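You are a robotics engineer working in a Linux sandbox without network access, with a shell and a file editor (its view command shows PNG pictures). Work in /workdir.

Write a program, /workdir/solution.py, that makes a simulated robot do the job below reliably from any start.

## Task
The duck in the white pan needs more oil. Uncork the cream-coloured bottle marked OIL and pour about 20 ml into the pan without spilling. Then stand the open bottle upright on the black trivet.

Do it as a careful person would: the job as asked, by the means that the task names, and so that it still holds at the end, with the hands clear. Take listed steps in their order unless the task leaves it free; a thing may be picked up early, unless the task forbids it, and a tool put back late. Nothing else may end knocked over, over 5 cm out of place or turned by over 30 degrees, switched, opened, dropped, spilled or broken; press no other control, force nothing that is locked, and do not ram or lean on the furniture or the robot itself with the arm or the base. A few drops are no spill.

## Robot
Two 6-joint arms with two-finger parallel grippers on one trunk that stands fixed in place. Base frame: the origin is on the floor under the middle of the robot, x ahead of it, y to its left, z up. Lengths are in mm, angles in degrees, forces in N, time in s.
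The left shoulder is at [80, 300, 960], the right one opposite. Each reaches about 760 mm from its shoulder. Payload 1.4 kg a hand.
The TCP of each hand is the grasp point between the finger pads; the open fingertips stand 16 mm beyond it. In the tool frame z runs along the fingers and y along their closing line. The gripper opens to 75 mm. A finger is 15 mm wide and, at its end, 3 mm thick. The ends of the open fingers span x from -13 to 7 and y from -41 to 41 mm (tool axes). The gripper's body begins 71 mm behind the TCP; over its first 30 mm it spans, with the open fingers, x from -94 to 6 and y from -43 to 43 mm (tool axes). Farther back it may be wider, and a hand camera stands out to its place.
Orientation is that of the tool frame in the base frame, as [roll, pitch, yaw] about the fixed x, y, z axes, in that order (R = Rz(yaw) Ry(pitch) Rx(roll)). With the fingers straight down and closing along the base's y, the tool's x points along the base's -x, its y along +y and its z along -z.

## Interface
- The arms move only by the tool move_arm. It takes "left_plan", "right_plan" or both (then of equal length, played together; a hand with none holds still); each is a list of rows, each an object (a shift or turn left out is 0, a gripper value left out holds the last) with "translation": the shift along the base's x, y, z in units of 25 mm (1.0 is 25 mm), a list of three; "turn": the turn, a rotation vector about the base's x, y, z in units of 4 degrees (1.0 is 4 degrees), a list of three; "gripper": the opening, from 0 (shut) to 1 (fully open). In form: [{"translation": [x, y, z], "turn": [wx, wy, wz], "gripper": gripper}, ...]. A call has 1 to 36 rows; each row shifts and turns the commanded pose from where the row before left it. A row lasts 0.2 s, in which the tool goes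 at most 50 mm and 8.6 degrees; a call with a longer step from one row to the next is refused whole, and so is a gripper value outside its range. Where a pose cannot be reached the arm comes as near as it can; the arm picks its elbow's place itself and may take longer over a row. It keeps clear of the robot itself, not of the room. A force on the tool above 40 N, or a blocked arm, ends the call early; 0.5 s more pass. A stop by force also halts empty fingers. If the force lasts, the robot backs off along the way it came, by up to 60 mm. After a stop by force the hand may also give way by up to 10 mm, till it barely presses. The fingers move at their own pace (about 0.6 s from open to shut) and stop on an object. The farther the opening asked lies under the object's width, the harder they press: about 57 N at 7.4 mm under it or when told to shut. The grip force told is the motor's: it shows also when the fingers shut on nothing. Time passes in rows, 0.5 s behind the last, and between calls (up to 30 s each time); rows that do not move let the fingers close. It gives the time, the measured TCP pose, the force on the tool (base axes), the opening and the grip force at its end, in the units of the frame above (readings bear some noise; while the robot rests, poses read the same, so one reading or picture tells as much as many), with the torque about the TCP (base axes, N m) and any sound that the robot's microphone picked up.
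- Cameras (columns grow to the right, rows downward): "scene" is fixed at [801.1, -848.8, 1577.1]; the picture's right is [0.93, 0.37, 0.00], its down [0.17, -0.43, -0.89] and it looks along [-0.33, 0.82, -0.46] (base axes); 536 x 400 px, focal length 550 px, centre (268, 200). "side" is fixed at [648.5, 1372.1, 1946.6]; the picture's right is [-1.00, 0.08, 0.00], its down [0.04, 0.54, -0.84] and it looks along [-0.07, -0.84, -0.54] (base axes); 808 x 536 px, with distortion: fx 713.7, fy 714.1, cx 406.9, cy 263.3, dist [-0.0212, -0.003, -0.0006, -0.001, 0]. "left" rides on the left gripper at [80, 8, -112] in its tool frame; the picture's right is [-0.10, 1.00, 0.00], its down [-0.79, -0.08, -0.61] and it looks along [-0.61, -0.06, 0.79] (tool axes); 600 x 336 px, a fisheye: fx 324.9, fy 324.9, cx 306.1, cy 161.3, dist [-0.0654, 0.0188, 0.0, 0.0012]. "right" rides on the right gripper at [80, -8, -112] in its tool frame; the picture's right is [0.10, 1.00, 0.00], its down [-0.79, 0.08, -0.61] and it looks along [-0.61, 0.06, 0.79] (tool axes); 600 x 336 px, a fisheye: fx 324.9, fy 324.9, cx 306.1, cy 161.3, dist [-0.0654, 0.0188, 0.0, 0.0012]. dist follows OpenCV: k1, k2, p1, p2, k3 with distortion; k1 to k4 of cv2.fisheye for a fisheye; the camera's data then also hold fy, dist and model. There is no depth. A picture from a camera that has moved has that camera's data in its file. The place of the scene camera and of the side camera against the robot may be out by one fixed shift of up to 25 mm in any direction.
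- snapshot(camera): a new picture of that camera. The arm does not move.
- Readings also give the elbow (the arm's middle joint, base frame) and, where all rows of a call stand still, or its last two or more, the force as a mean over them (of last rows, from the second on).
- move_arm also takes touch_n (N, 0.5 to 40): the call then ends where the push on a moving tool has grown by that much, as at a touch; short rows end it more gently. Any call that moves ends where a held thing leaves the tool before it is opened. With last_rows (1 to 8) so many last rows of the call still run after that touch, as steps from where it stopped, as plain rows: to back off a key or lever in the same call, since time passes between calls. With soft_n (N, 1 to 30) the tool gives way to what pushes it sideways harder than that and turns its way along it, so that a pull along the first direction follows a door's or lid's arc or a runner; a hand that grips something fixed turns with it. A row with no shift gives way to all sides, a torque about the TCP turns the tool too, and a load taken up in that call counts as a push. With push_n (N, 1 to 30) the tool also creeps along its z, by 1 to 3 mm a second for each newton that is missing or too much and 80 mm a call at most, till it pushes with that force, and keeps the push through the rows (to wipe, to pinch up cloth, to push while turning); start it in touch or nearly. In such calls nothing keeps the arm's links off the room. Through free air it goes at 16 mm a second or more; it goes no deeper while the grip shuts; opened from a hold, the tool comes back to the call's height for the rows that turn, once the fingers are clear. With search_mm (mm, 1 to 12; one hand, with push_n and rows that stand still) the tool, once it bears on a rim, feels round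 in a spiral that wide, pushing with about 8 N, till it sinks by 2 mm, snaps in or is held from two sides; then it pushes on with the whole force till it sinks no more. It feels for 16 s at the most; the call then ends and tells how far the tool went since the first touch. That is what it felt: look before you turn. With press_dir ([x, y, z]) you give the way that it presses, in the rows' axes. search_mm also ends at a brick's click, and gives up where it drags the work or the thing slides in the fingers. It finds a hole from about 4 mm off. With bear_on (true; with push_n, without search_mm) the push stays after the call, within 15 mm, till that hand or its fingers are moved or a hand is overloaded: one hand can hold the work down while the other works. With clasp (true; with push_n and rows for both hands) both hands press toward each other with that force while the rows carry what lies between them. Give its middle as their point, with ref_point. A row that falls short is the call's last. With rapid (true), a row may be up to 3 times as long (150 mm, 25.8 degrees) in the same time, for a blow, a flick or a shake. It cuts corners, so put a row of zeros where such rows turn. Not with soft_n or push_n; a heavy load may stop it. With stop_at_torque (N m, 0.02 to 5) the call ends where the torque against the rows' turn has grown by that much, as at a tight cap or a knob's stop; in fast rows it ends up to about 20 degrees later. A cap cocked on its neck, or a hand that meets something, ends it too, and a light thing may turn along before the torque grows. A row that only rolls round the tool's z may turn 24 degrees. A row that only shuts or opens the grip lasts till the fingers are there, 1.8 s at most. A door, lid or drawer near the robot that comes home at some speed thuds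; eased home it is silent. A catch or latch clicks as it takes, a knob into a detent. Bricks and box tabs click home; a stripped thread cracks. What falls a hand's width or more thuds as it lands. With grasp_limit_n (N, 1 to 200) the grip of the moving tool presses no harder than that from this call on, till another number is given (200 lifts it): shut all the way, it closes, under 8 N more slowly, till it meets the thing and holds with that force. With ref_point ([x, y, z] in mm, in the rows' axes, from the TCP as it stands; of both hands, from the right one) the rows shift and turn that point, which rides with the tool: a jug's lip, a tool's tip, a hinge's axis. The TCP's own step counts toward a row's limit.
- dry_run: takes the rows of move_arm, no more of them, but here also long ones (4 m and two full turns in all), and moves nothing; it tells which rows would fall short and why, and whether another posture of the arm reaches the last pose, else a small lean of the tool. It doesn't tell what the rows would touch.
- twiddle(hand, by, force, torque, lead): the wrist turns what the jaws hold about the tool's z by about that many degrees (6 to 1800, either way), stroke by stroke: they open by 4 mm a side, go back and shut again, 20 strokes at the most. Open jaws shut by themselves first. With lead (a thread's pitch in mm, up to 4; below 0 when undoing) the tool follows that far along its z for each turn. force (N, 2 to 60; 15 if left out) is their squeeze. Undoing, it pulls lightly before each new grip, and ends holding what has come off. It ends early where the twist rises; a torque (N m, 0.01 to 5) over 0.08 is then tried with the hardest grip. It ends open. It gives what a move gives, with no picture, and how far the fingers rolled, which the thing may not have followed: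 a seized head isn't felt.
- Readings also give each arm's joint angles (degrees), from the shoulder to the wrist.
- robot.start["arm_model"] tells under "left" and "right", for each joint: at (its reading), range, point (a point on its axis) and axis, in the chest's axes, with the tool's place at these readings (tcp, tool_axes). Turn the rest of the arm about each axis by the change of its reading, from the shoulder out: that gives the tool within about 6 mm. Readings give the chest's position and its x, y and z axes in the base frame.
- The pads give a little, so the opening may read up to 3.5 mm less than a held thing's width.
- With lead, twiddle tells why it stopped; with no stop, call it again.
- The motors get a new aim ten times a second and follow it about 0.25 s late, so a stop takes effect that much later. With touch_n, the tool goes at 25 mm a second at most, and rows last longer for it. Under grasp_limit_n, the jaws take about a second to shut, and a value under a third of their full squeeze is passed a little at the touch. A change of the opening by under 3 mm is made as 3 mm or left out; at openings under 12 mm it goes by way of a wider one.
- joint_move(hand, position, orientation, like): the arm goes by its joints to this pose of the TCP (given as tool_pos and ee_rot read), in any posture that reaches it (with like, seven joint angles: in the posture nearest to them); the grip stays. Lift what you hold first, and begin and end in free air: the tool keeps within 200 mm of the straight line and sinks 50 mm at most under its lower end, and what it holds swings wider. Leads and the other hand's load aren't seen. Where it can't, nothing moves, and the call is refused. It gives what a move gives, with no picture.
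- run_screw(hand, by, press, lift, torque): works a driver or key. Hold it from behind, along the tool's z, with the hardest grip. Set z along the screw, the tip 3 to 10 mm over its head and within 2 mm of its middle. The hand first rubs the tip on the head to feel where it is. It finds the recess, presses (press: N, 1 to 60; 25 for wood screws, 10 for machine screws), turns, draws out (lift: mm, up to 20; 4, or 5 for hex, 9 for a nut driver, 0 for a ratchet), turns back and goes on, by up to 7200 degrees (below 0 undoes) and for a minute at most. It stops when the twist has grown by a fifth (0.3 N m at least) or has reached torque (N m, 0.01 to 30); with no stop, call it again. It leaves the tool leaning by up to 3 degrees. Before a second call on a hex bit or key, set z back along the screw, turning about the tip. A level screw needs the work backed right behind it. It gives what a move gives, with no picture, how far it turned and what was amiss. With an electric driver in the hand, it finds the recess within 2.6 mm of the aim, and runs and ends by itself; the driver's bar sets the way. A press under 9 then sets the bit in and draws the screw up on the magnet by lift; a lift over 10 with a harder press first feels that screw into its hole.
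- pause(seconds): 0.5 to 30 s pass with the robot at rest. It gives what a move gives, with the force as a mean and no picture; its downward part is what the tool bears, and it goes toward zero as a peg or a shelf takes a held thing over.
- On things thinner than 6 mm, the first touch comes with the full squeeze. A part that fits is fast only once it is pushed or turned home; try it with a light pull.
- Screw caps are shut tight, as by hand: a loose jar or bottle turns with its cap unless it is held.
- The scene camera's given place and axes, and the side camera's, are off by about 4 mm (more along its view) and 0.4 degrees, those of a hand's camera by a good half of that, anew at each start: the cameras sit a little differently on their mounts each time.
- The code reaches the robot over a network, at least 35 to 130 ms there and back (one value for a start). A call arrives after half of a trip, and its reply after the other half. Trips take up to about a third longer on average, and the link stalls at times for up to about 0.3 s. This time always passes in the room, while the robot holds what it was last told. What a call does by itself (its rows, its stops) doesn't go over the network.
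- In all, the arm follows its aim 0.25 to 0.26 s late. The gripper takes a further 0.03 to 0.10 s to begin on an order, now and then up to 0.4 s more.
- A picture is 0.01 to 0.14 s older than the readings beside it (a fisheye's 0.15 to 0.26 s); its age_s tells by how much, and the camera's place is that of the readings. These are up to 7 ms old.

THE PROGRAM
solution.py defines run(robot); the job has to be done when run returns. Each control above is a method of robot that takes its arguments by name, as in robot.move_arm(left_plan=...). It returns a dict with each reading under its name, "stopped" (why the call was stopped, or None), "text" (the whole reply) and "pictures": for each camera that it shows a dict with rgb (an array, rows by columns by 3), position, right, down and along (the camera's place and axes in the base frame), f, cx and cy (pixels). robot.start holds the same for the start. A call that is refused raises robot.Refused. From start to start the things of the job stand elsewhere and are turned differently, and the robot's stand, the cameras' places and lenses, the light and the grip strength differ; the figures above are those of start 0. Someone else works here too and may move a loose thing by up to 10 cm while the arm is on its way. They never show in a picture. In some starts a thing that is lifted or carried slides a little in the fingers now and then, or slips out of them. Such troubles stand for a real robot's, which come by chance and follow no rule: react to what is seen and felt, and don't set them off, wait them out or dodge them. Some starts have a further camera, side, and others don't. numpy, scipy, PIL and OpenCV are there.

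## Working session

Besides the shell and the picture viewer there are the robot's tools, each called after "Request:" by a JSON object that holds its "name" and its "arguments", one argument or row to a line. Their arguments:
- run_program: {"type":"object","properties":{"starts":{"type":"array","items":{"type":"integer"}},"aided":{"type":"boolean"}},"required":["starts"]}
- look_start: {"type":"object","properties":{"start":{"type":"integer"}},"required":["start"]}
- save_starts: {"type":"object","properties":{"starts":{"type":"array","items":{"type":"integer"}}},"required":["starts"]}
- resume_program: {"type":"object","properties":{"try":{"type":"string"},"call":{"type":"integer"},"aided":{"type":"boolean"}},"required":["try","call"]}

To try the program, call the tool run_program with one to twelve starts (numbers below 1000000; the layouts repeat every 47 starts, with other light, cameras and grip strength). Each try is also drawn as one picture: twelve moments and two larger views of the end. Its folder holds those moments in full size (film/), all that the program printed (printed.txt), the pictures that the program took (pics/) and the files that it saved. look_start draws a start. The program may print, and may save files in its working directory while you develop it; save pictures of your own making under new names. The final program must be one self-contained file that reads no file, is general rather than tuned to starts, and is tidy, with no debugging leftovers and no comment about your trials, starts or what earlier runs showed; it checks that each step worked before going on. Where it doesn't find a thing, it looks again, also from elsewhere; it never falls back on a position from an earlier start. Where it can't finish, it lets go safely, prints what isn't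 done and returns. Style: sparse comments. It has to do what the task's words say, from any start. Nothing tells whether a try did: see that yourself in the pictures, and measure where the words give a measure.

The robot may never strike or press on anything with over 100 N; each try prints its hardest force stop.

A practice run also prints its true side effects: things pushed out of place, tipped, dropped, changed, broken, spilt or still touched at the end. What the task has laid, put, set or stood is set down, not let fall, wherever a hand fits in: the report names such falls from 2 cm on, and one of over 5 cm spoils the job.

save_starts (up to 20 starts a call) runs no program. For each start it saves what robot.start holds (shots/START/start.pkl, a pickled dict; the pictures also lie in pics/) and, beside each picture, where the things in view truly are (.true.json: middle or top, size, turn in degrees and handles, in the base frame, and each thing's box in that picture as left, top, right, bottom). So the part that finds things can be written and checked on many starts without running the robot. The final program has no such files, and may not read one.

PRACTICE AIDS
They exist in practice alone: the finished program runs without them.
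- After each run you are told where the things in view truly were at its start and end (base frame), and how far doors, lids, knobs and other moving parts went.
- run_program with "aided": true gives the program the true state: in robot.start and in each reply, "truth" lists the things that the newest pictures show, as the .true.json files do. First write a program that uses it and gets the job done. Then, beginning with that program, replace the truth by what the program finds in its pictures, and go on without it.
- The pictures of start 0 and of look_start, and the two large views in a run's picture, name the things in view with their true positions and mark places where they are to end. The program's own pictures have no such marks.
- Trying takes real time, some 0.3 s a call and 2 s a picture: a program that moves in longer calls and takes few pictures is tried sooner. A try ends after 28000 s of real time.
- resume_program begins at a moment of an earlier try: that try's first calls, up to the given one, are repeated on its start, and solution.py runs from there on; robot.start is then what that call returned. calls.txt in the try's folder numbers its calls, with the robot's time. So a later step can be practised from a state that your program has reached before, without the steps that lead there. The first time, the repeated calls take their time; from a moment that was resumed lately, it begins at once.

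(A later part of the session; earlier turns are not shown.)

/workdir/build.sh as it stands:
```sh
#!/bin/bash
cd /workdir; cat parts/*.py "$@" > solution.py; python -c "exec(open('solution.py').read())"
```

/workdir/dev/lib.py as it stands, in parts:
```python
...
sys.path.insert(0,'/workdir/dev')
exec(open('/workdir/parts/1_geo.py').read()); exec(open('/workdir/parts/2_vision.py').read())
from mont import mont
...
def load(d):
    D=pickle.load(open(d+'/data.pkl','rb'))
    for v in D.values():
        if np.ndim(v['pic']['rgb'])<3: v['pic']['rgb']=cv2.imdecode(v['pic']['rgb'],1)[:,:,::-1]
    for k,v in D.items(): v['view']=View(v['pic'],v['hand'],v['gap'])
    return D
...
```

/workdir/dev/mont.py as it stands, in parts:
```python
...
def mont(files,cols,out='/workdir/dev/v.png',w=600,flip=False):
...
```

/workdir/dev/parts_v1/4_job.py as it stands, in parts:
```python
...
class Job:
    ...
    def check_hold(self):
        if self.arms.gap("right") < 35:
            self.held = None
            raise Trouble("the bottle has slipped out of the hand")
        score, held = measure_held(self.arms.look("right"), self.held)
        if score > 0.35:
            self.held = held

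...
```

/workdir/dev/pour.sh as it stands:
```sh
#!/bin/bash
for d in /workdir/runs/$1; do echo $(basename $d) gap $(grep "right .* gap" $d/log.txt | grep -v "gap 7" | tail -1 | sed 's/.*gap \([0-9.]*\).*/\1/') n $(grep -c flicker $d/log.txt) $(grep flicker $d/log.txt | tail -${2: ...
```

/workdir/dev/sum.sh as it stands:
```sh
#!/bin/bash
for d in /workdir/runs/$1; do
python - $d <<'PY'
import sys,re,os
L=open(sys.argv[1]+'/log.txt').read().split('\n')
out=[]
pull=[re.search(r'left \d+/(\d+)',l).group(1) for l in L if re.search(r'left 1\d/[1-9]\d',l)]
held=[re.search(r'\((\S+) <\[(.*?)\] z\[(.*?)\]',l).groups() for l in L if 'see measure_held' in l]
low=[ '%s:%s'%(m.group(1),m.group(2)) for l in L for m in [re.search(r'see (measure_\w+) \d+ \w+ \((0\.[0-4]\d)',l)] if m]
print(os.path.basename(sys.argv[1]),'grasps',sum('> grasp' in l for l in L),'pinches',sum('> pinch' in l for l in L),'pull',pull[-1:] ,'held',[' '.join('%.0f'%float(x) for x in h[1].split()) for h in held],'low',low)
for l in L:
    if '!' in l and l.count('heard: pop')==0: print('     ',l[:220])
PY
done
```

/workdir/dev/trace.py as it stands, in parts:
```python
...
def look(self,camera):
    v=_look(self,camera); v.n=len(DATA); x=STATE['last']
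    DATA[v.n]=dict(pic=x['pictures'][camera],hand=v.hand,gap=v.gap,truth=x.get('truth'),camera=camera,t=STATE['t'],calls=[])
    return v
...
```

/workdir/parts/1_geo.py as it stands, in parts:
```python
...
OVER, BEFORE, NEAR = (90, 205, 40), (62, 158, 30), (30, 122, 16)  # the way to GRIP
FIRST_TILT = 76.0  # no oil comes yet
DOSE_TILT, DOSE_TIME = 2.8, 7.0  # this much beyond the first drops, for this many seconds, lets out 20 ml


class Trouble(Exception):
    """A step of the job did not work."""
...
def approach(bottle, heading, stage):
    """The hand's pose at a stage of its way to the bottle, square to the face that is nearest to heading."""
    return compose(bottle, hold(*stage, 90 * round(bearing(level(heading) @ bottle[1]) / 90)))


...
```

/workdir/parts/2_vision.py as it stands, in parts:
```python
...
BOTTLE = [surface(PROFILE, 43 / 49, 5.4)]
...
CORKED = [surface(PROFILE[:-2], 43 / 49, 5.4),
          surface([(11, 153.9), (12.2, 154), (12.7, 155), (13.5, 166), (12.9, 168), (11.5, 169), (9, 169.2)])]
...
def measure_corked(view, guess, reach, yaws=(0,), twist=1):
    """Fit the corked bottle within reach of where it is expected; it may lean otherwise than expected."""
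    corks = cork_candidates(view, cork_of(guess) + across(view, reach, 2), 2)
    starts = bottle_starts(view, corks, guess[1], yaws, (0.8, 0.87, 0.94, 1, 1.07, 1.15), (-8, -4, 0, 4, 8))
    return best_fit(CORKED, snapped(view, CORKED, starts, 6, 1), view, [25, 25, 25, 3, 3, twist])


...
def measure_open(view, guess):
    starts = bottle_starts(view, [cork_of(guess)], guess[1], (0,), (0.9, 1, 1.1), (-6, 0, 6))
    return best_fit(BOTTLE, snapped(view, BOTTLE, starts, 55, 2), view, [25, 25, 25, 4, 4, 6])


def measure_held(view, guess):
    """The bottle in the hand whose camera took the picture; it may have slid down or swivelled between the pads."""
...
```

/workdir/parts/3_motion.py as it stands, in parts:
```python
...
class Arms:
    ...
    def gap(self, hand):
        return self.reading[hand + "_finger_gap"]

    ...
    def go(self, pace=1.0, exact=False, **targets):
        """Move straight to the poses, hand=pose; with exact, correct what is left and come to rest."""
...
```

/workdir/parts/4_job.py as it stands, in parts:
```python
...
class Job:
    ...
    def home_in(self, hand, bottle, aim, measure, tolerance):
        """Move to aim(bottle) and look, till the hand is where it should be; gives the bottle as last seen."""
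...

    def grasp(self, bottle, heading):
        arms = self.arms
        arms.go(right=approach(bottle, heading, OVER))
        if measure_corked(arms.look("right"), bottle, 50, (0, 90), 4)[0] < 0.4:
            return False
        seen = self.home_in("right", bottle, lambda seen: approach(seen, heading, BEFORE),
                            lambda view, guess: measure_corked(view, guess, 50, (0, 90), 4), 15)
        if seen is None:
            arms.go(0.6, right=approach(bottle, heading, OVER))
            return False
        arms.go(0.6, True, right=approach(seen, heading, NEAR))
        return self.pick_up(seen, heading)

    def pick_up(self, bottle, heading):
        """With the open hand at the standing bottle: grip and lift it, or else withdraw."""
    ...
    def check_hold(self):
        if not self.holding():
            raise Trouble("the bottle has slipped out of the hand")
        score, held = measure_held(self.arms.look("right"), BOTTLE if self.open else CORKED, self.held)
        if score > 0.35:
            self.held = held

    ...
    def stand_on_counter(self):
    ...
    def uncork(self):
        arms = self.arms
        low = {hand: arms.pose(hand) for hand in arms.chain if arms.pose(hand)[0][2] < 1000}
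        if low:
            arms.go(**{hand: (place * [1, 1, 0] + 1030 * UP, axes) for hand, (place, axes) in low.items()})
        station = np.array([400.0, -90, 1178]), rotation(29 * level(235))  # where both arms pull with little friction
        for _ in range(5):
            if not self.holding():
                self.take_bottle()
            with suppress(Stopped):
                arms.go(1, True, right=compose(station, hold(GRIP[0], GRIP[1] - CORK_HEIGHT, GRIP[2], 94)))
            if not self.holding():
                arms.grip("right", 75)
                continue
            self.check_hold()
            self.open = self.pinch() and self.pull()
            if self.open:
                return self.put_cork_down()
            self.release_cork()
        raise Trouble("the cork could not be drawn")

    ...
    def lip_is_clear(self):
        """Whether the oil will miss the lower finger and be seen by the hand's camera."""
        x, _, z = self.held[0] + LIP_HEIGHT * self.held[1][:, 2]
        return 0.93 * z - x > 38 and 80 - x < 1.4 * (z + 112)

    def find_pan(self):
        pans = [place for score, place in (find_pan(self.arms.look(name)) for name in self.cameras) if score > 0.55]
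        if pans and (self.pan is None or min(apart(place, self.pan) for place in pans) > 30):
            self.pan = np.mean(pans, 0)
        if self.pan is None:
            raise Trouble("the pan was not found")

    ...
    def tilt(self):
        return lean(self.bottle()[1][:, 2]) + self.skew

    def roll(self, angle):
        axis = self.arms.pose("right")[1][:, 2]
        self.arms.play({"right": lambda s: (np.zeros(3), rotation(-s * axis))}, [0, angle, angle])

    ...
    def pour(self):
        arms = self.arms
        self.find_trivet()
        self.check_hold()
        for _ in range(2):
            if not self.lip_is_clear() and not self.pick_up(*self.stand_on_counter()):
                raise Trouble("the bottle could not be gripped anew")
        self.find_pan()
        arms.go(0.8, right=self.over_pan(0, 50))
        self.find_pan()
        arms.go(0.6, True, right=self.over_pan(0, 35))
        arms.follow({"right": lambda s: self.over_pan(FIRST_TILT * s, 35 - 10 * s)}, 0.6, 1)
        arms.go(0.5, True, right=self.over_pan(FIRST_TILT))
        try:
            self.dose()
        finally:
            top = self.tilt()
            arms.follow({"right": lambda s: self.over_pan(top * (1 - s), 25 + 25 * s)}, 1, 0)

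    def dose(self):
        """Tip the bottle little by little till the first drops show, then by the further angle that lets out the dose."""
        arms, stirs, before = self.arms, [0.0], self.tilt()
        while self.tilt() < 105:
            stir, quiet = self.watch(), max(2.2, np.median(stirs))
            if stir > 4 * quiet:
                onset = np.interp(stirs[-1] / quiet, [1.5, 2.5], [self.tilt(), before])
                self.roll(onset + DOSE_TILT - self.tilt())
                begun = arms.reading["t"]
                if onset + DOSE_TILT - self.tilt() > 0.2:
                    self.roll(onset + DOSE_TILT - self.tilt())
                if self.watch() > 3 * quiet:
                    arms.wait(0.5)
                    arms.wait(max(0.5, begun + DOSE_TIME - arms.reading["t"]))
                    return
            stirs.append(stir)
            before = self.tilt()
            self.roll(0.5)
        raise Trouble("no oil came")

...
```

```bash
cd /workdir; python - <<'E'
p='parts/4_job.py'; s=open(p).read()
def rep(a,b):
    global s
    assert s.count(a)==1,a
    s=s.replace(a,b)
rep('''        score, held = measure_held(self.arms.look("right"), BOTTLE if self.open else CORKED, self.held)
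        if score > 0.35:''','''        score, held = measure_held(self.arms.look("right"), self.held)
        if score > 0.35:''')
rep('''                continue
            self.check_hold()
            self.open''','''                continue
            self.open''')
rep('''    def grasp(self, bottle, heading):
        arms = self.arms
        arms.go(right=approach(bottle, heading, OVER))
        if measure_corked(arms.look("right"), bottle, 50, (0, 90), 4)[0] < 0.4:
            return False
        seen = self.home_in("right", bottle, lambda seen: approach(seen, heading, BEFORE),
                            lambda view, guess: measure_corked(view, guess, 50, (0, 90), 4), 15)
''','''    def sight(self, view, guess):
        return measure_open(view, guess) if self.open else measure_corked(view, guess, 50, (0, 90), 4)

    def grasp(self, bottle, heading):
        arms = self.arms
        arms.go(right=approach(bottle, heading, OVER))
        if self.sight(arms.look("right"), bottle)[0] < 0.4:
            return False
        seen = self.home_in("right", bottle, lambda seen: approach(seen, heading, BEFORE), self.sight, 15)
''')
rep('''        for _ in range(2):
            if not self.lip_is_clear() and not self.pick_up(*self.stand_on_counter()):
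                raise Trouble("the bottle could not be gripped anew")
''','''        if not self.lip_is_clear():
            self.regrip()
''')
rep('''    def find_pan(self):
''','''    def regrip(self):
        bottle, heading = self.stand_on_counter()
        if not self.pick_up(bottle, heading) and not any(self.grasp(bottle, heading) for _ in range(3)):
            raise Trouble("the bottle could not be gripped anew")

    def find_pan(self):
''')
rep('''                onset = np.interp(stirs[-1] / quiet, [1.5, 2.5], [self.tilt(), before])
                self.roll(onset + DOSE_TILT - self.tilt())
                begun = arms.reading["t"]
                if onset + DOSE_TILT - self.tilt() > 0.2:
                    self.roll(onset + DOSE_TILT - self.tilt())
''','''                onset = np.interp(stirs[-1] / quiet, [1.5, 2.5], [self.tilt(), before])
                full = onset + DOSE_TILT * arms.gap("right")
                self.roll(full - self.tilt())
                begun = arms.reading["t"]
                if full - self.tilt() > 0.2:
                    self.roll(full - self.tilt())
''')
open(p,'w').write(s)
p='parts/1_geo.py'; s=open(p).read()
rep('''DOSE_TILT, DOSE_TIME = 2.8, 7.0  # this much beyond the first drops, for this many seconds, lets out 20 ml
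''','''# 20 ml run out at this tilt beyond the first drops (per mm of the gripped width) in this many seconds.
DOSE_TILT, DOSE_TIME = 0.065, 7.0
''')
open(p,'w').write(s)
E
./build.sh dev/trace.py
```

```text
(no output)
```

Request:
{"name": "run_program", "arguments": {
  "starts": [15,7],
  "aided": true
}}

```text
start 15: the program ran to its end; ended at 249 s after 293 calls; force stops 0; side effects: oil is still touched; picture: runs/034_start15/film.png
truly, at the start (base frame, mm): oil bottle middle [439.0, -269.0, 976.0], turned 136.0 degrees; shallow casserole pan middle [820.0, -210.0, 934.0], turned -90.0 degrees; trivet top [453.0, -52.0, 918.0], turned -6.0 degrees; cork stopper middle [439.0, -269.0, 1055.0], turned 136.0 degrees; trivet middle [453.0, -52.0, 909.0], turned -6.0 degrees; right zone key middle [674.0, -350.0, 905.0], slid to -0.0 (shut 0.0, open 2.0); middle zone key middle [674.0, -295.0, 905.0], slid to -0.0 (shut 0.0, open 2.0); top drawer unit drawer middle [690.0, 250.0, 777.0], slid to 0.0 (shut 0.0, open 635.0); left zone key middle [674.0, -240.0, 905.0], slid to -0.0 (shut 0.0, open 2.0); top pan drawer unit pan drawer middle [689.0, -450.0, 776.0], slid to 0.0 (shut 0.0, open 635.0); plus key middle [674.0, -175.0, 905.0], slid to -0.0 (shut 0.0, open 2.0); duck piece middle [715.0, -236.0, 921.0], turned -90.0 degrees; duck piece middle [730.0, -290.0, 921.0], turned -90.0 degrees; minus key middle [674.0, -135.0, 905.0], slid to -0.0 (shut 0.0, open 2.0)
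truly, at the end (base frame, mm): oil bottle middle [434.0, -51.0, 994.0], turned 126.0 degrees; shallow casserole pan middle [820.0, -210.0, 934.0], turned -90.0 degrees; trivet top [451.0, -53.0, 918.0], turned -6.0 degrees; trivet middle [452.0, -52.0, 909.0], turned -6.0 degrees; cork stopper middle [472.0, 135.0, 911.0], turned -119.0 degrees; hob power key middle [674.0, -90.0, 905.0], slid to -0.0 (shut 0.0, open 2.0); minus key middle [674.0, -135.0, 905.0], slid to -0.0 (shut 0.0, open 2.0); plus key middle [674.0, -175.0, 905.0], slid to -0.0 (shut 0.0, open 2.0); duck piece middle [718.0, -146.0, 924.0], turned -90.0 degrees; duck piece middle [712.0, -166.0, 931.0], turned -118.0 degrees; duck piece middle [748.0, -107.0, 924.0], turned -91.0 degrees; duck piece middle [741.0, -144.0, 920.0], turned -90.0 degrees; duck piece middle [755.0, -134.0, 920.0], turned -89.0 degrees; duck piece middle [738.0, -207.0, 921.0], turned -104.0 degrees; duck piece middle [715.0, -236.0, 921.0], turned -90.0 degrees; duck piece middle [779.0, -98.0, 925.0], turned -90.0 degrees
truly, parts that move: right zone key slides from 0 (shut) to 2 (open) mm: -0 at the start, -0 to -0 on the way, -0 at the end; middle zone key slides from 0 (shut) to 2 (open) mm: -0 at the start, -0 to -0 on the way, -0 at the end; top drawer unit drawer slides from 0 (shut) to 635 (open) mm: 0 at the start, 0 to 0 on the way, 0 at the end; left zone key slides from 0 (shut) to 2 (open) mm: -0 at the start, -0 to -0 on the way, -0 at the end; top pan drawer unit pan drawer slides from 0 (shut) to 635 (open) mm: 0 at the start, 0 to 0 on the way, 0 at the end; plus key slides from 0 (shut) to 2 (open) mm: -0 at the start, -0 to -0 on the way, -0 at the end; minus key slides from 0 (shut) to 2 (open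) mm: -0 at the start, -0 to -0 on the way, -0 at the end; hob power key slides from 0 (shut) to 2 (open) mm: -0 at the start, -0 to -0 on the way, -0 at the end
Not done: stand the bottle on the trivet (a move was stopped in row 4 (right hand): the held thing left the tool; the commanded pose is now the measured one).

start 7: the program ran to its end; ended at 184 s after 254 calls; force stops 1, the hardest at 40 N; side effects: none; picture: runs/034_start7/film.png
truly, at the start (base frame, mm): oil bottle middle [422.0, -183.0, 976.0], turned 53.0 degrees; shallow casserole pan middle [820.0, -210.0, 934.0], turned -90.0 degrees; trivet top [482.0, 28.0, 918.0], turned -110.0 degrees; cork stopper middle [422.0, -183.0, 1055.0], turned 53.0 degrees; trivet middle [482.0, 28.0, 909.0], turned -110.0 degrees; middle zone key middle [674.0, -295.0, 905.0], slid to -0.0 (shut 0.0, open 2.0); right zone key middle [674.0, -350.0, 905.0], slid to -0.0 (shut 0.0, open 2.0); left zone key middle [674.0, -240.0, 905.0], slid to -0.0 (shut 0.0, open 2.0); plus key middle [674.0, -175.0, 905.0], slid to -0.0 (shut 0.0, open 2.0); minus key middle [674.0, -135.0, 905.0], slid to -0.0 (shut 0.0, open 2.0); top drawer unit drawer middle [690.0, 250.0, 777.0], slid to 0.0 (shut 0.0, open 635.0); duck piece middle [715.0, -236.0, 921.0], turned -90.0 degrees; hob power key middle [674.0, -90.0, 905.0], slid to -0.0 (shut 0.0, open 2.0); duck piece middle [730.0, -290.0, 921.0], turned -90.0 degrees; top pan drawer unit pan drawer middle [689.0, -450.0, 776.0], slid to 0.0 (shut 0.0, open 635.0); duck piece middle [735.0, -207.0, 919.0], turned -90.0 degrees
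truly, at the end (base frame, mm): oil bottle middle [484.0, 27.0, 994.0], turned 38.0 degrees; shallow casserole pan middle [820.0, -210.0, 934.0], turned -90.0 degrees; trivet top [482.0, 28.0, 918.0], turned -110.0 degrees; trivet middle [482.0, 28.0, 909.0], turned -110.0 degrees; cork stopper middle [500.0, 226.0, 913.0], turned 168.0 degrees; hob power key middle [674.0, -90.0, 905.0], slid to -0.0 (shut 0.0, open 2.0); minus key middle [674.0, -135.0, 905.0], slid to -0.0 (shut 0.0, open 2.0); plus key middle [674.0, -175.0, 905.0], slid to -0.0 (shut 0.0, open 2.0); duck piece middle [718.0, -146.0, 924.0], turned -90.0 degrees; left zone key middle [674.0, -240.0, 905.0], slid to -0.0 (shut 0.0, open 2.0); duck piece middle [741.0, -144.0, 920.0], turned -90.0 degrees; duck piece middle [756.0, -134.0, 920.0], turned -90.0 degrees; duck piece middle [735.0, -207.0, 919.0], turned -90.0 degrees; duck piece middle [715.0, -236.0, 921.0], turned -90.0 degrees; duck piece middle [779.0, -98.0, 925.0], turned -90.0 degrees; middle zone key middle [674.0, -295.0, 905.0], slid to -0.0 (shut 0.0, open 2.0)
truly, parts that move: middle zone key slides from 0 (shut) to 2 (open) mm: -0 at the start, -0 to -0 on the way, -0 at the end; right zone key slides from 0 (shut) to 2 (open) mm: -0 at the start, -0 to -0 on the way, -0 at the end; left zone key slides from 0 (shut) to 2 (open) mm: -0 at the start, -0 to -0 on the way, -0 at the end; plus key slides from 0 (shut) to 2 (open) mm: -0 at the start, -0 to -0 on the way, -0 at the end; minus key slides from 0 (shut) to 2 (open) mm: -0 at the start, -0 to -0 on the way, -0 at the end; top drawer unit drawer slides from 0 (shut) to 635 (open) mm: 0 at the start, 0 to 0 on the way, 0 at the end; hob power key slides from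 0 (shut) to 2 (open) mm: -0 at the start, -0 to -0 on the way, -0 at the end; top pan drawer unit pan drawer slides from 0 (shut) to 635 (open) mm: 0 at the start, 0 to 0 on the way, 0 at the end
```

```bash
cd /workdir; dev/sum.sh '034*'; dev/pour.sh '034*' 8; sed -n '/> pour/,$p' runs/034_start15/log.txt | cut -c1-230 | awk '/flicker/{n++} {print}' | tail -75
```

```text
034_start15 grasps 3 pinches 1 pull ['14'] held ['95 0 24', '94 -0 25', '96 1 26', '96 0 24', '110 0 30'] low ['measure_close:0.49', 'measure_close:0.45', 'measure_held:0.45', 'measure_close:0.49', 'measure_held:0.43', 'measure_held:0.47', 'measure_open:0.39']
        30.9    ! stopped in row 6 (right hand): the held thing left the tool; the commanded pose is now the measured one ['stopped in row 6 (right hand): the held thing left the tool; the commanded pose is now the measured on
        64.0    ! stopped in row 6 (right hand): the held thing left the tool; the commanded pose is now the measured one ['stopped in row 6 (right hand): the held thing left the tool; the commanded pose is now the measured on
       237.6    ! None ['heard: thud']
       246.4    ! None ['heard: thud']
       248.6    ! stopped in row 4 (right hand): the held thing left the tool; the commanded pose is now the measured one ['stopped in row 4 (right hand): the held thing left the tool; the commanded pose is now the measured on
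034_start7 grasps 1 pinches 1 pull ['28'] held ['94 -0 23', '94 -0 24', '96 -1 25'] low ['measure_held:0.48', 'measure_open:0.41', 'measure_open:0.49']
        69.1    ! stopped in row 6 (left hand): the force on the tool passed its limit at 40 N (the readings are from after the stop); the commanded pose is now the measured one ['stopped in row 6 (left hand): the force on the
034_start15 gap 21.4 n 24 119@83.5[3,2,1,2]85 124@84.3[3,2,2,1]85 129@84.5[3,1,5,2]85 134@85.0[4,2,9,8]86 139@85.0[2,17,5,3]86 144@85.9[6,16,7,5]87 149@86.4[17,12,12,12]87 154@88.8[28,41,32,7]90
034_start7 gap 42.8 n 25 104@87.9[0,1,0,0]84 109@87.9[0,0,1,0]84 114@88.4[0,0,1,0]85 119@89.0[1,1,0,0]85 124@89.5[1,0,0,0]86 129@90.1[0,0,0,1]86 134@90.6[4,17,10,60]87 139@93.4[13,38,39,22]90
 173.8 > dose
 173.8   flicker 39 t  tilt 75.9 [5, 2, 7, 5] true [805.0, -295.0, 1012.0] 77 read [ 787.4 -285.4 1034.3]
 176.1      right 2/0 [ 777.5 -264.4 1040.1] head 3 pitch 9.8 gap 48.5 F [-0.1, -0.4, -1.2] q [  7.  54.  56. -10.  94. -77.]
 176.1   flicker 44 t  tilt 76.5 [2, 3, 3, 3] true [806.0, -295.0, 1012.0] 78 read [ 788.1 -285.1 1033.9]
 178.4      right 2/0 [ 777.8 -264.3 1040.3] head 3 pitch 9.6 gap 48.5 F [1.5, -0.4, 0.2] q [  7.  54.  56. -10.  94. -78.]
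 178.4   flicker 49 t  tilt 76.9 [1, 1, 2, 1] true [806.0, -295.0, 1012.0] 78 read [ 788.4 -285.1 1034.3]
 180.6      right 2/0 [ 777.8 -264.3 1039.9] head 3 pitch 9.6 gap 48.5 F [-3.3, -0.8, -0.6] q [  7.  54.  56. -10.  94. -78.]
 180.6   flicker 54 t  tilt 77.2 [2, 2, 2, 2] true [806.0, -295.0, 1012.0] 78 read [ 788.4 -285.1 1034. ]
 182.9      right 2/0 [ 777.9 -264.3 1040.2] head 3 pitch 9.6 gap 48.5 F [0.6, 0.7, -1.4] q [  7.  54.  56. -10.  94. -79.]
 182.9   flicker 59 t  tilt 77.7 [3, 2, 3, 2] true [807.0, -295.0, 1012.0] 79 read [ 788.6 -285.1 1034.5]
 185.4      right 2/0 [ 777.9 -264.2 1040.1] head 3 pitch 9.7 gap 48.5 F [0.1, 0.4, -1.5] q [  7.  54.  56. -10.  94. -79.]
 185.4   flicker 64 t  tilt 78.1 [2, 2, 3, 2] true [807.0, -295.0, 1013.0] 79 read [ 788.6 -285.  1034.5]
 187.7      right 2/0 [ 777.6 -264.  1035.6] head 3 pitch 10.2 gap 48.5 F [2.3, -0.5, -1.9] q [  7.  54.  56. -10.  94. -80.]
 187.7   flicker 69 t  tilt 78.6 [3, 2, 2, 2] true [806.0, -295.0, 1008.0] 80 read [ 788.3 -284.9 1030.2]
 190.0      right 2/0 [ 777.6 -263.8 1035.7] head 3 pitch 10.2 gap 48.5 F [-2.2, -0.2, -2.3] q [  7.  54.  56. -10.  94. -80.]
 190.0   flicker 74 t  tilt 79.2 [2, 1, 5, 4] true [806.0, -294.0, 1008.0] 80 read [ 788.3 -284.7 1030.5]
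 192.4      right 2/0 [ 777.7 -263.8 1036. ] head 3 pitch 10.2 gap 48.5 F [0.3, -0.3, -0.7] q [  7.  54.  56. -10.  94. -81.]
 192.4   flicker 79 t  tilt 79.6 [2, 2, 2, 1] true [806.0, -294.0, 1009.0] 81 read [ 788.5 -284.7 1031. ]
 194.7      right 2/0 [ 777.8 -263.9 1036.2] head 3 pitch 10.2 gap 48.5 F [1.6, 0.6, -1.4] q [  7.  54.  56. -10.  94. -81.]
 194.7   flicker 84 t  tilt 80.1 [1, 3, 1, 3] true [807.0, -294.0, 1009.0] 81 read [ 788.6 -284.9 1031.4]
 196.9      right 2/0 [ 778.1 -263.7 1036.2] head 4 pitch 10.2 gap 48.5 F [0.9, -0.2, -2.0] q [  7.  54.  56. -10.  93. -82.]
 196.9   flicker 89 t  tilt 80.7 [3, 2, 5, 2] true [807.0, -293.0, 1010.0] 82 read [ 789.1 -284.6 1031.6]
 199.2      right 2/0 [ 777.9 -262.9 1033.4] head 4 pitch 10.3 gap 48.5 F [-2.9, -0.3, -2.9] q [  7.  54.  57. -11.  93. -82.]
 199.2   flicker 94 t  tilt 80.8 [1, 2, 1, 1] true [807.0, -293.0, 1007.0] 82 read [ 788.9 -283.8 1028.8]
 201.4      right 2/0 [ 778.1 -263.  1034.5] head 4 pitch 10.2 gap 48.5 F [0.3, 0.1, -1.1] q [  7.  54.  57. -11.  93. -83.]
 201.4   flicker 99 t  tilt 81.5 [2, 1, 2, 2] true [807.0, -293.0, 1008.0] 83 read [ 789.1 -284.  1030.2]
 203.6      right 2/0 [ 778.3 -263.5 1034.5] head 4 pitch 10.2 gap 48.5 F [1.9, 0.1, 0.4] q [  7.  54.  57. -11.  93. -83.]
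 203.6   flicker 104 t  tilt 82.1 [3, 2, 1, 1] true [807.0, -293.0, 1008.0] 83 read [ 789.4 -284.5 1030.4]
 206.0      right 2/0 [ 778.1 -263.2 1034.3] head 4 pitch 10.2 gap 48.5 F [3.6, 0.5, -1.5] q [  7.  54.  57. -11.  93. -83.]
 206.0   flicker 109 t  tilt 82.1 [3, 2, 1, 1] true [807.0, -293.0, 1008.0] 83 read [ 789.2 -284.2 1030.2]
 208.2      right 2/0 [ 777.8 -262.6 1033.2] head 4 pitch 10.3 gap 48.5 F [5.3, -0.1, -1.7] q [  7.  54.  57. -11.  93. -84.]
 208.2   flicker 114 t  tilt 83.0 [2, 2, 2, 3] true [807.0, -293.0, 1007.0] 84 read [ 788.9 -283.6 1029.4]
 210.5      right 2/0 [ 777.9 -262.8 1033.1] head 4 pitch 10.4 gap 48.5 F [2.3, 0.3, -0.9] q [  7.  54.  57. -11.  93. -85.]
 210.5   flicker 119 t  tilt 83.5 [3, 2, 1, 2] true [808.0, -293.0, 1008.0] 85 read [ 789.1 -283.8 1029.5]
 212.9      right 2/0 [ 778.3 -263.7 1034.6] head 4 pitch 10.2 gap 48.5 F [0.7, -0.2, -3.6] q [  7.  54.  57. -11.  93. -86.]
 212.9   flicker 124 t  tilt 84.3 [3, 2, 2, 1] true [808.0, -293.0, 1009.0] 85 read [ 789.5 -284.7 1031.3]
 215.1      right 2/0 [ 778.3 -263.  1034.2] head 4 pitch 10.2 gap 48.5 F [-2.1, -1.4, -1.7] q [  7.  54.  57. -11.  93. -86.]
 215.1   flicker 129 t  tilt 84.5 [3, 1, 5, 2] true [808.0, -293.0, 1009.0] 85 read [ 789.6 -284.  1031. ]
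 217.3      right 2/0 [ 778.8 -262.2 1033.5] head 4 pitch 10.3 gap 48.5 F [3.1, 0.8, -0.6] q [  7.  54.  58. -12.  93. -86.]
 217.3   flicker 134 t  tilt 85.0 [4, 2, 9, 8] true [808.0, -291.0, 1008.0] 86 read [ 790.2 -283.2 1030.5]
 219.6      right 2/0 [ 778.7 -262.7 1033.2] head 4 pitch 10.3 gap 48.5 F [-0.8, 0.5, -1.3] q [  7.  54.  58. -12.  93. -86.]
 219.6   flicker 139 t  tilt 85.0 [2, 17, 5, 3] true [809.0, -291.0, 1008.0] 86 read [ 790.1 -283.7 1030.2]
 221.8      right 2/0 [ 778.8 -262.7 1034.4] head 4 pitch 10.1 gap 48.5 F [2.4, 0.0, -1.1] q [  7.  54.  58. -12.  93. -87.]
 221.8   flicker 144 t  tilt 85.9 [6, 16, 7, 5] true [809.0, -291.0, 1010.0] 87 read [ 790.3 -283.7 1031.8]
 224.1      right 2/0 [ 778.6 -262.5 1032.7] head 4 pitch 10.4 gap 48.5 F [1.0, -0.3, -1.5] q [  7.  54.  58. -12.  93. -88.]
 224.1   flicker 149 t  tilt 86.4 [17, 12, 12, 12] true [809.0, -291.0, 1009.0] 87 read [ 790.2 -283.5 1030.2]
 226.3      right 2/3 [ 778.8 -262.2 1032.2] head 5 pitch 10.3 gap 48.5 F [4.7, 0.9, -1.9] q [  7.  54.  58. -12.  93. -90.]
 227.4      right 2/0 [ 778.8 -262.2 1032.1] head 5 pitch 10.3 gap 48.5 F [4.6, 0.8, -1.6] q [  7.  54.  58. -12.  93. -90.]
 227.4   flicker 154 t  tilt 88.8 [28, 41, 32, 7] true [809.0, -290.0, 1009.0] 90 read [ 790.6 -283.1 1030.6]
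 234.0 < dose None
 237.6    ! None ['heard: thud']
 237.6      right 15/1 [ 745.7 -264.9 1122.3] head -2 pitch 13.6 gap 48.5 F [-3.4, -0.7, -2.9] q [ 5. 58. 18. 28. 97. -7.]
 237.6 < pour None
 237.6 > stand_on_trivet
 237.6 > check_hold
 237.6   see measure_held 159 right (0.656 <[109.8   0.1  29.6] z[-56.4  -0.3] h-90>) true [751.0, -273.0, 1062.0] 93.0 13
 237.6 < check_hold None
 237.6 > find_trivet
 237.6   see find_trivet 160 left (0.927 [443.3 -70.  933. ]) 
 237.6 < find_trivet None
 237.6 > land
 241.2      right 11/1 [ 433.6  -77.8 1151.4] head 30 pitch 7.8 gap 48.2 F [3.7, 2.4, 0.9] q [ 31. -15. 116.  -3.  91.  -0.]
 243.3      right 7/1 [ 425.8  -77.8 1060.2] head 31 pitch 8.9 gap 48.2 F [0.0, 0.3, 0.0] q [ 32. -14. 135. -22.  91.  -1.]
 244.3      right 2/1 [ 429.7  -74.4 1051.8] head 32 pitch 9.6 gap 48.2 F [-5.1, -2.1, -5.0] q [ 32. -12. 135. -24.  90.  -1.]
 245.3      right 2/1 [ 433.4  -72.8 1062.9] head 31 pitch 8.2 gap 48.2 F [-2.2, -2.0, -4.1] q [ 32. -12. 134. -24.  91.  -1.]
 246.4    ! None ['heard: thud']
 246.4      right 2/1 [ 433.1  -73.8 1060.9] head 31 pitch 8.7 gap 48.2 F [1.3, 1.6, -1.1] q [ 32. -12. 134. -23.  90.  -1.]
 246.4 > miss <[445.  -69.2 947.9] z[-1.6  0.1] h-59>
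 246.4   see find_trivet 161 left (0.853 [443.3 -70.5 932.7]) true [453.0, -52.0, 909.0] -6.0 0
 246.4   see measure_open 161 left (0.393 <[ 444.4 -105.5  936.2] z[1.9 3.7] h-57>) true [449.0, -72.0, 1007.0] 124.0 3
 246.4 < miss ([-1. 35. -0.] <[ 444.4 -105.5  936.2] z[1.9 3.7] h-57>)
 248.6    ! stopped in row 4 (right hand): the held thing left the tool; the commanded pose is now the measured one ['stopped in row 4 (right hand): the held thing left the tool; the commanded pose is now the measured one']
 248.6      right 4/1 [ 432.1  -40.3 1075.9] head 35 pitch 5.6 gap 21.4 F [0.7, -0.3, -1.1] q [ 35.  -9. 131. -26.  91.  -1.]
 248.6 > let_go
 248.6 < let_go None
```

View /workdir/runs/034_start15/film.png

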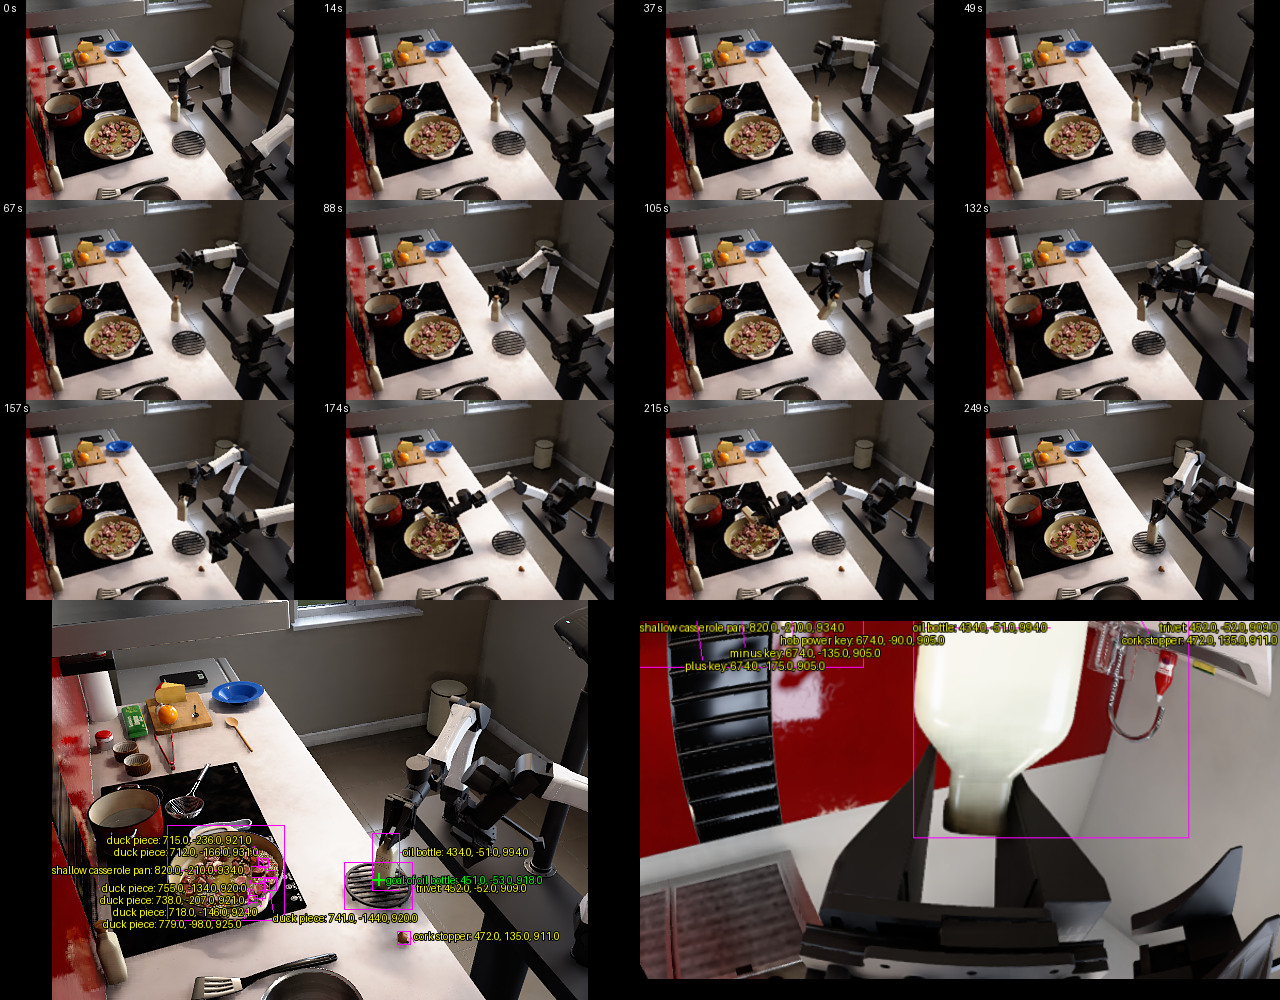

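```bash
cd /workdir; cat dev/fl.py; ls runs/034_start15/film runs/034_start15/pics | head -30; tail -22 runs/034_start15/calls.txt | cut -c1-200; cd dev; cat > t14.py <<'E'
from lib import *
D=load('/workdir/runs/034_start15')
ims=[]
for k in (154,159,160,161):
    im=(255*(D[k]['view'].rgb[::-1,::-1,::-1]/255)**.7).astype(np.uint8).copy(); cv2.putText(im,str(k),(5,20),0,.7,(0,255,0),2); ims.append(im)
mont(ims,2,w=900)
E
python t14.py
```

```text
from lib import *
ims=[]; cache={}
for arg in sys.argv[1:]:
    r,s,n=arg.split(':'); n=int(n); d='/workdir/runs/%s_start%s'%(r,s)
    if d not in cache: cache[d]=load(d)
    D=cache[d]
    a,b=D[n]['view'],D[n+1]['view']; reg=fall_region(a,D[n]['bottle']); c=change(a.rgb,b.rgb)
    e=(cv2.dilate(reg.astype(np.uint8),np.ones((3,3)))>0)&~reg
    for im in (a.rgb[:,:,::-1].copy(),b.rgb[:,:,::-1].copy(),np.dstack([np.clip(c*16,0,255)]*3)):
        im[e]=(0,255,0); im=im[::-1,::-1][50:170,70:340].astype(np.uint8).copy(); ims.append(im)
    cv2.putText(ims[-1],arg,(3,12),0,.4,(0,255,255))
    print(arg,np.unravel_index((c*reg).argmax(),c.shape),(c*reg).max())
mont(ims,3,w=540)
runs/034_start15/film:
00_0s.png
01_14s.png
02_37s.png
03_49s.png
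04_67s.png
05_88s.png
06_105s.png
07_132s.png
08_157s.png
09_174s.png
10_215s.png
11_249s.png

runs/034_start15/pics:
000_left.json
000_left.png
000_right.json
000_right.png
000_scene.json
000_scene.png
000_side.json
000_side.png
002_scene.json
002_scene.png
003_side.json
003_side.png
005_right.json
005_right.png
008_right.json
272 224.6 s snapshot
273 224.8 s snapshot
274 225.0 s snapshot
275 226.3 s move_arm
276 227.4 s move_arm
277 227.6 s snapshot
278 227.8 s snapshot
279 227.9 s snapshot
280 228.1 s snapshot
281 228.3 s snapshot
282 229.7 s pause
283 234.0 s pause
284 237.6 s move_arm
285 237.7 s snapshot
286 238.0 s snapshot
287 241.2 s move_arm
288 243.3 s move_arm
289 244.3 s move_arm
290 245.3 s move_arm
291 246.4 s move_arm
292 246.5 s snapshot
293 248.6 s move_arm
```

View /workdir/dev/v.png

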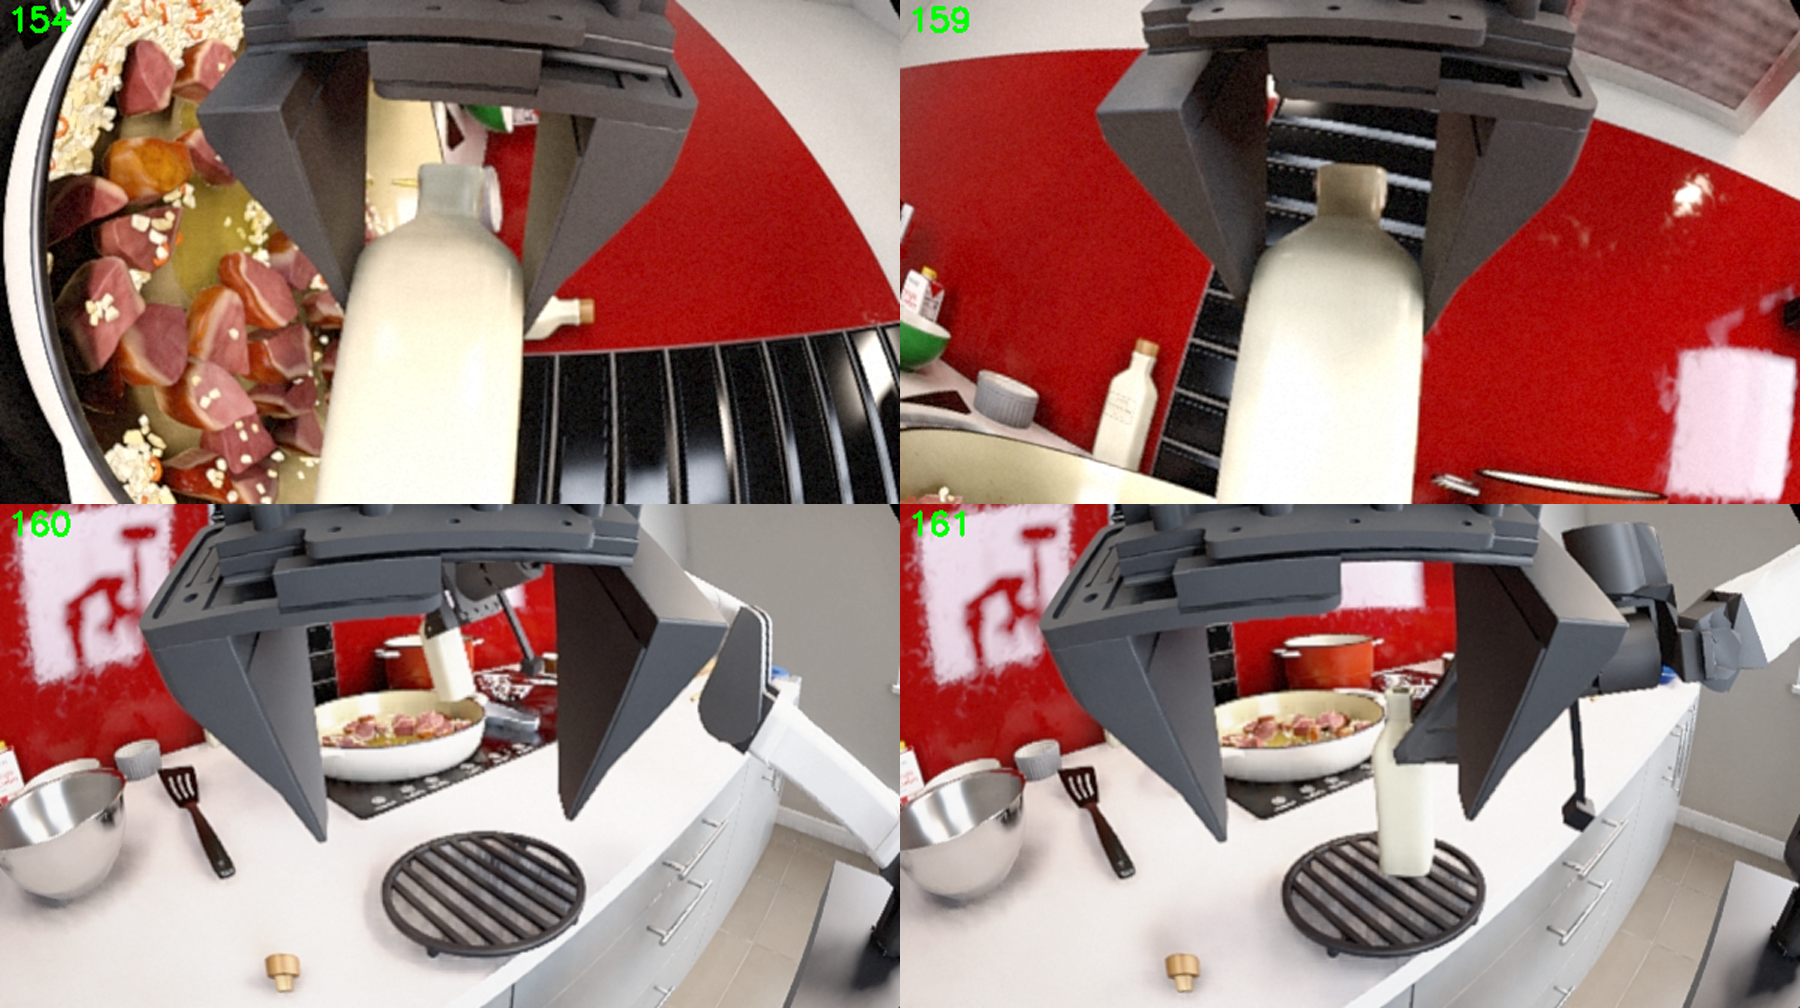

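```bash
cd /workdir/dev; python fl.py 034:15:136 034:15:140 034:15:149 034:7:135 034:7:137 034:7:140
```

```text
034:15:136 (np.int64(155), np.int64(463)) 9.926257383402119
034:15:140 (np.int64(201), np.int64(453)) 17.12373017897926
034:15:149 (np.int64(193), np.int64(444)) 17.640529080638352
034:7:135 (np.int64(186), np.int64(457)) 17.675194778596428
034:7:137 (np.int64(184), np.int64(469)) 60.365570881525876
034:7:140 (np.int64(239), np.int64(319)) 38.37613875044421
```

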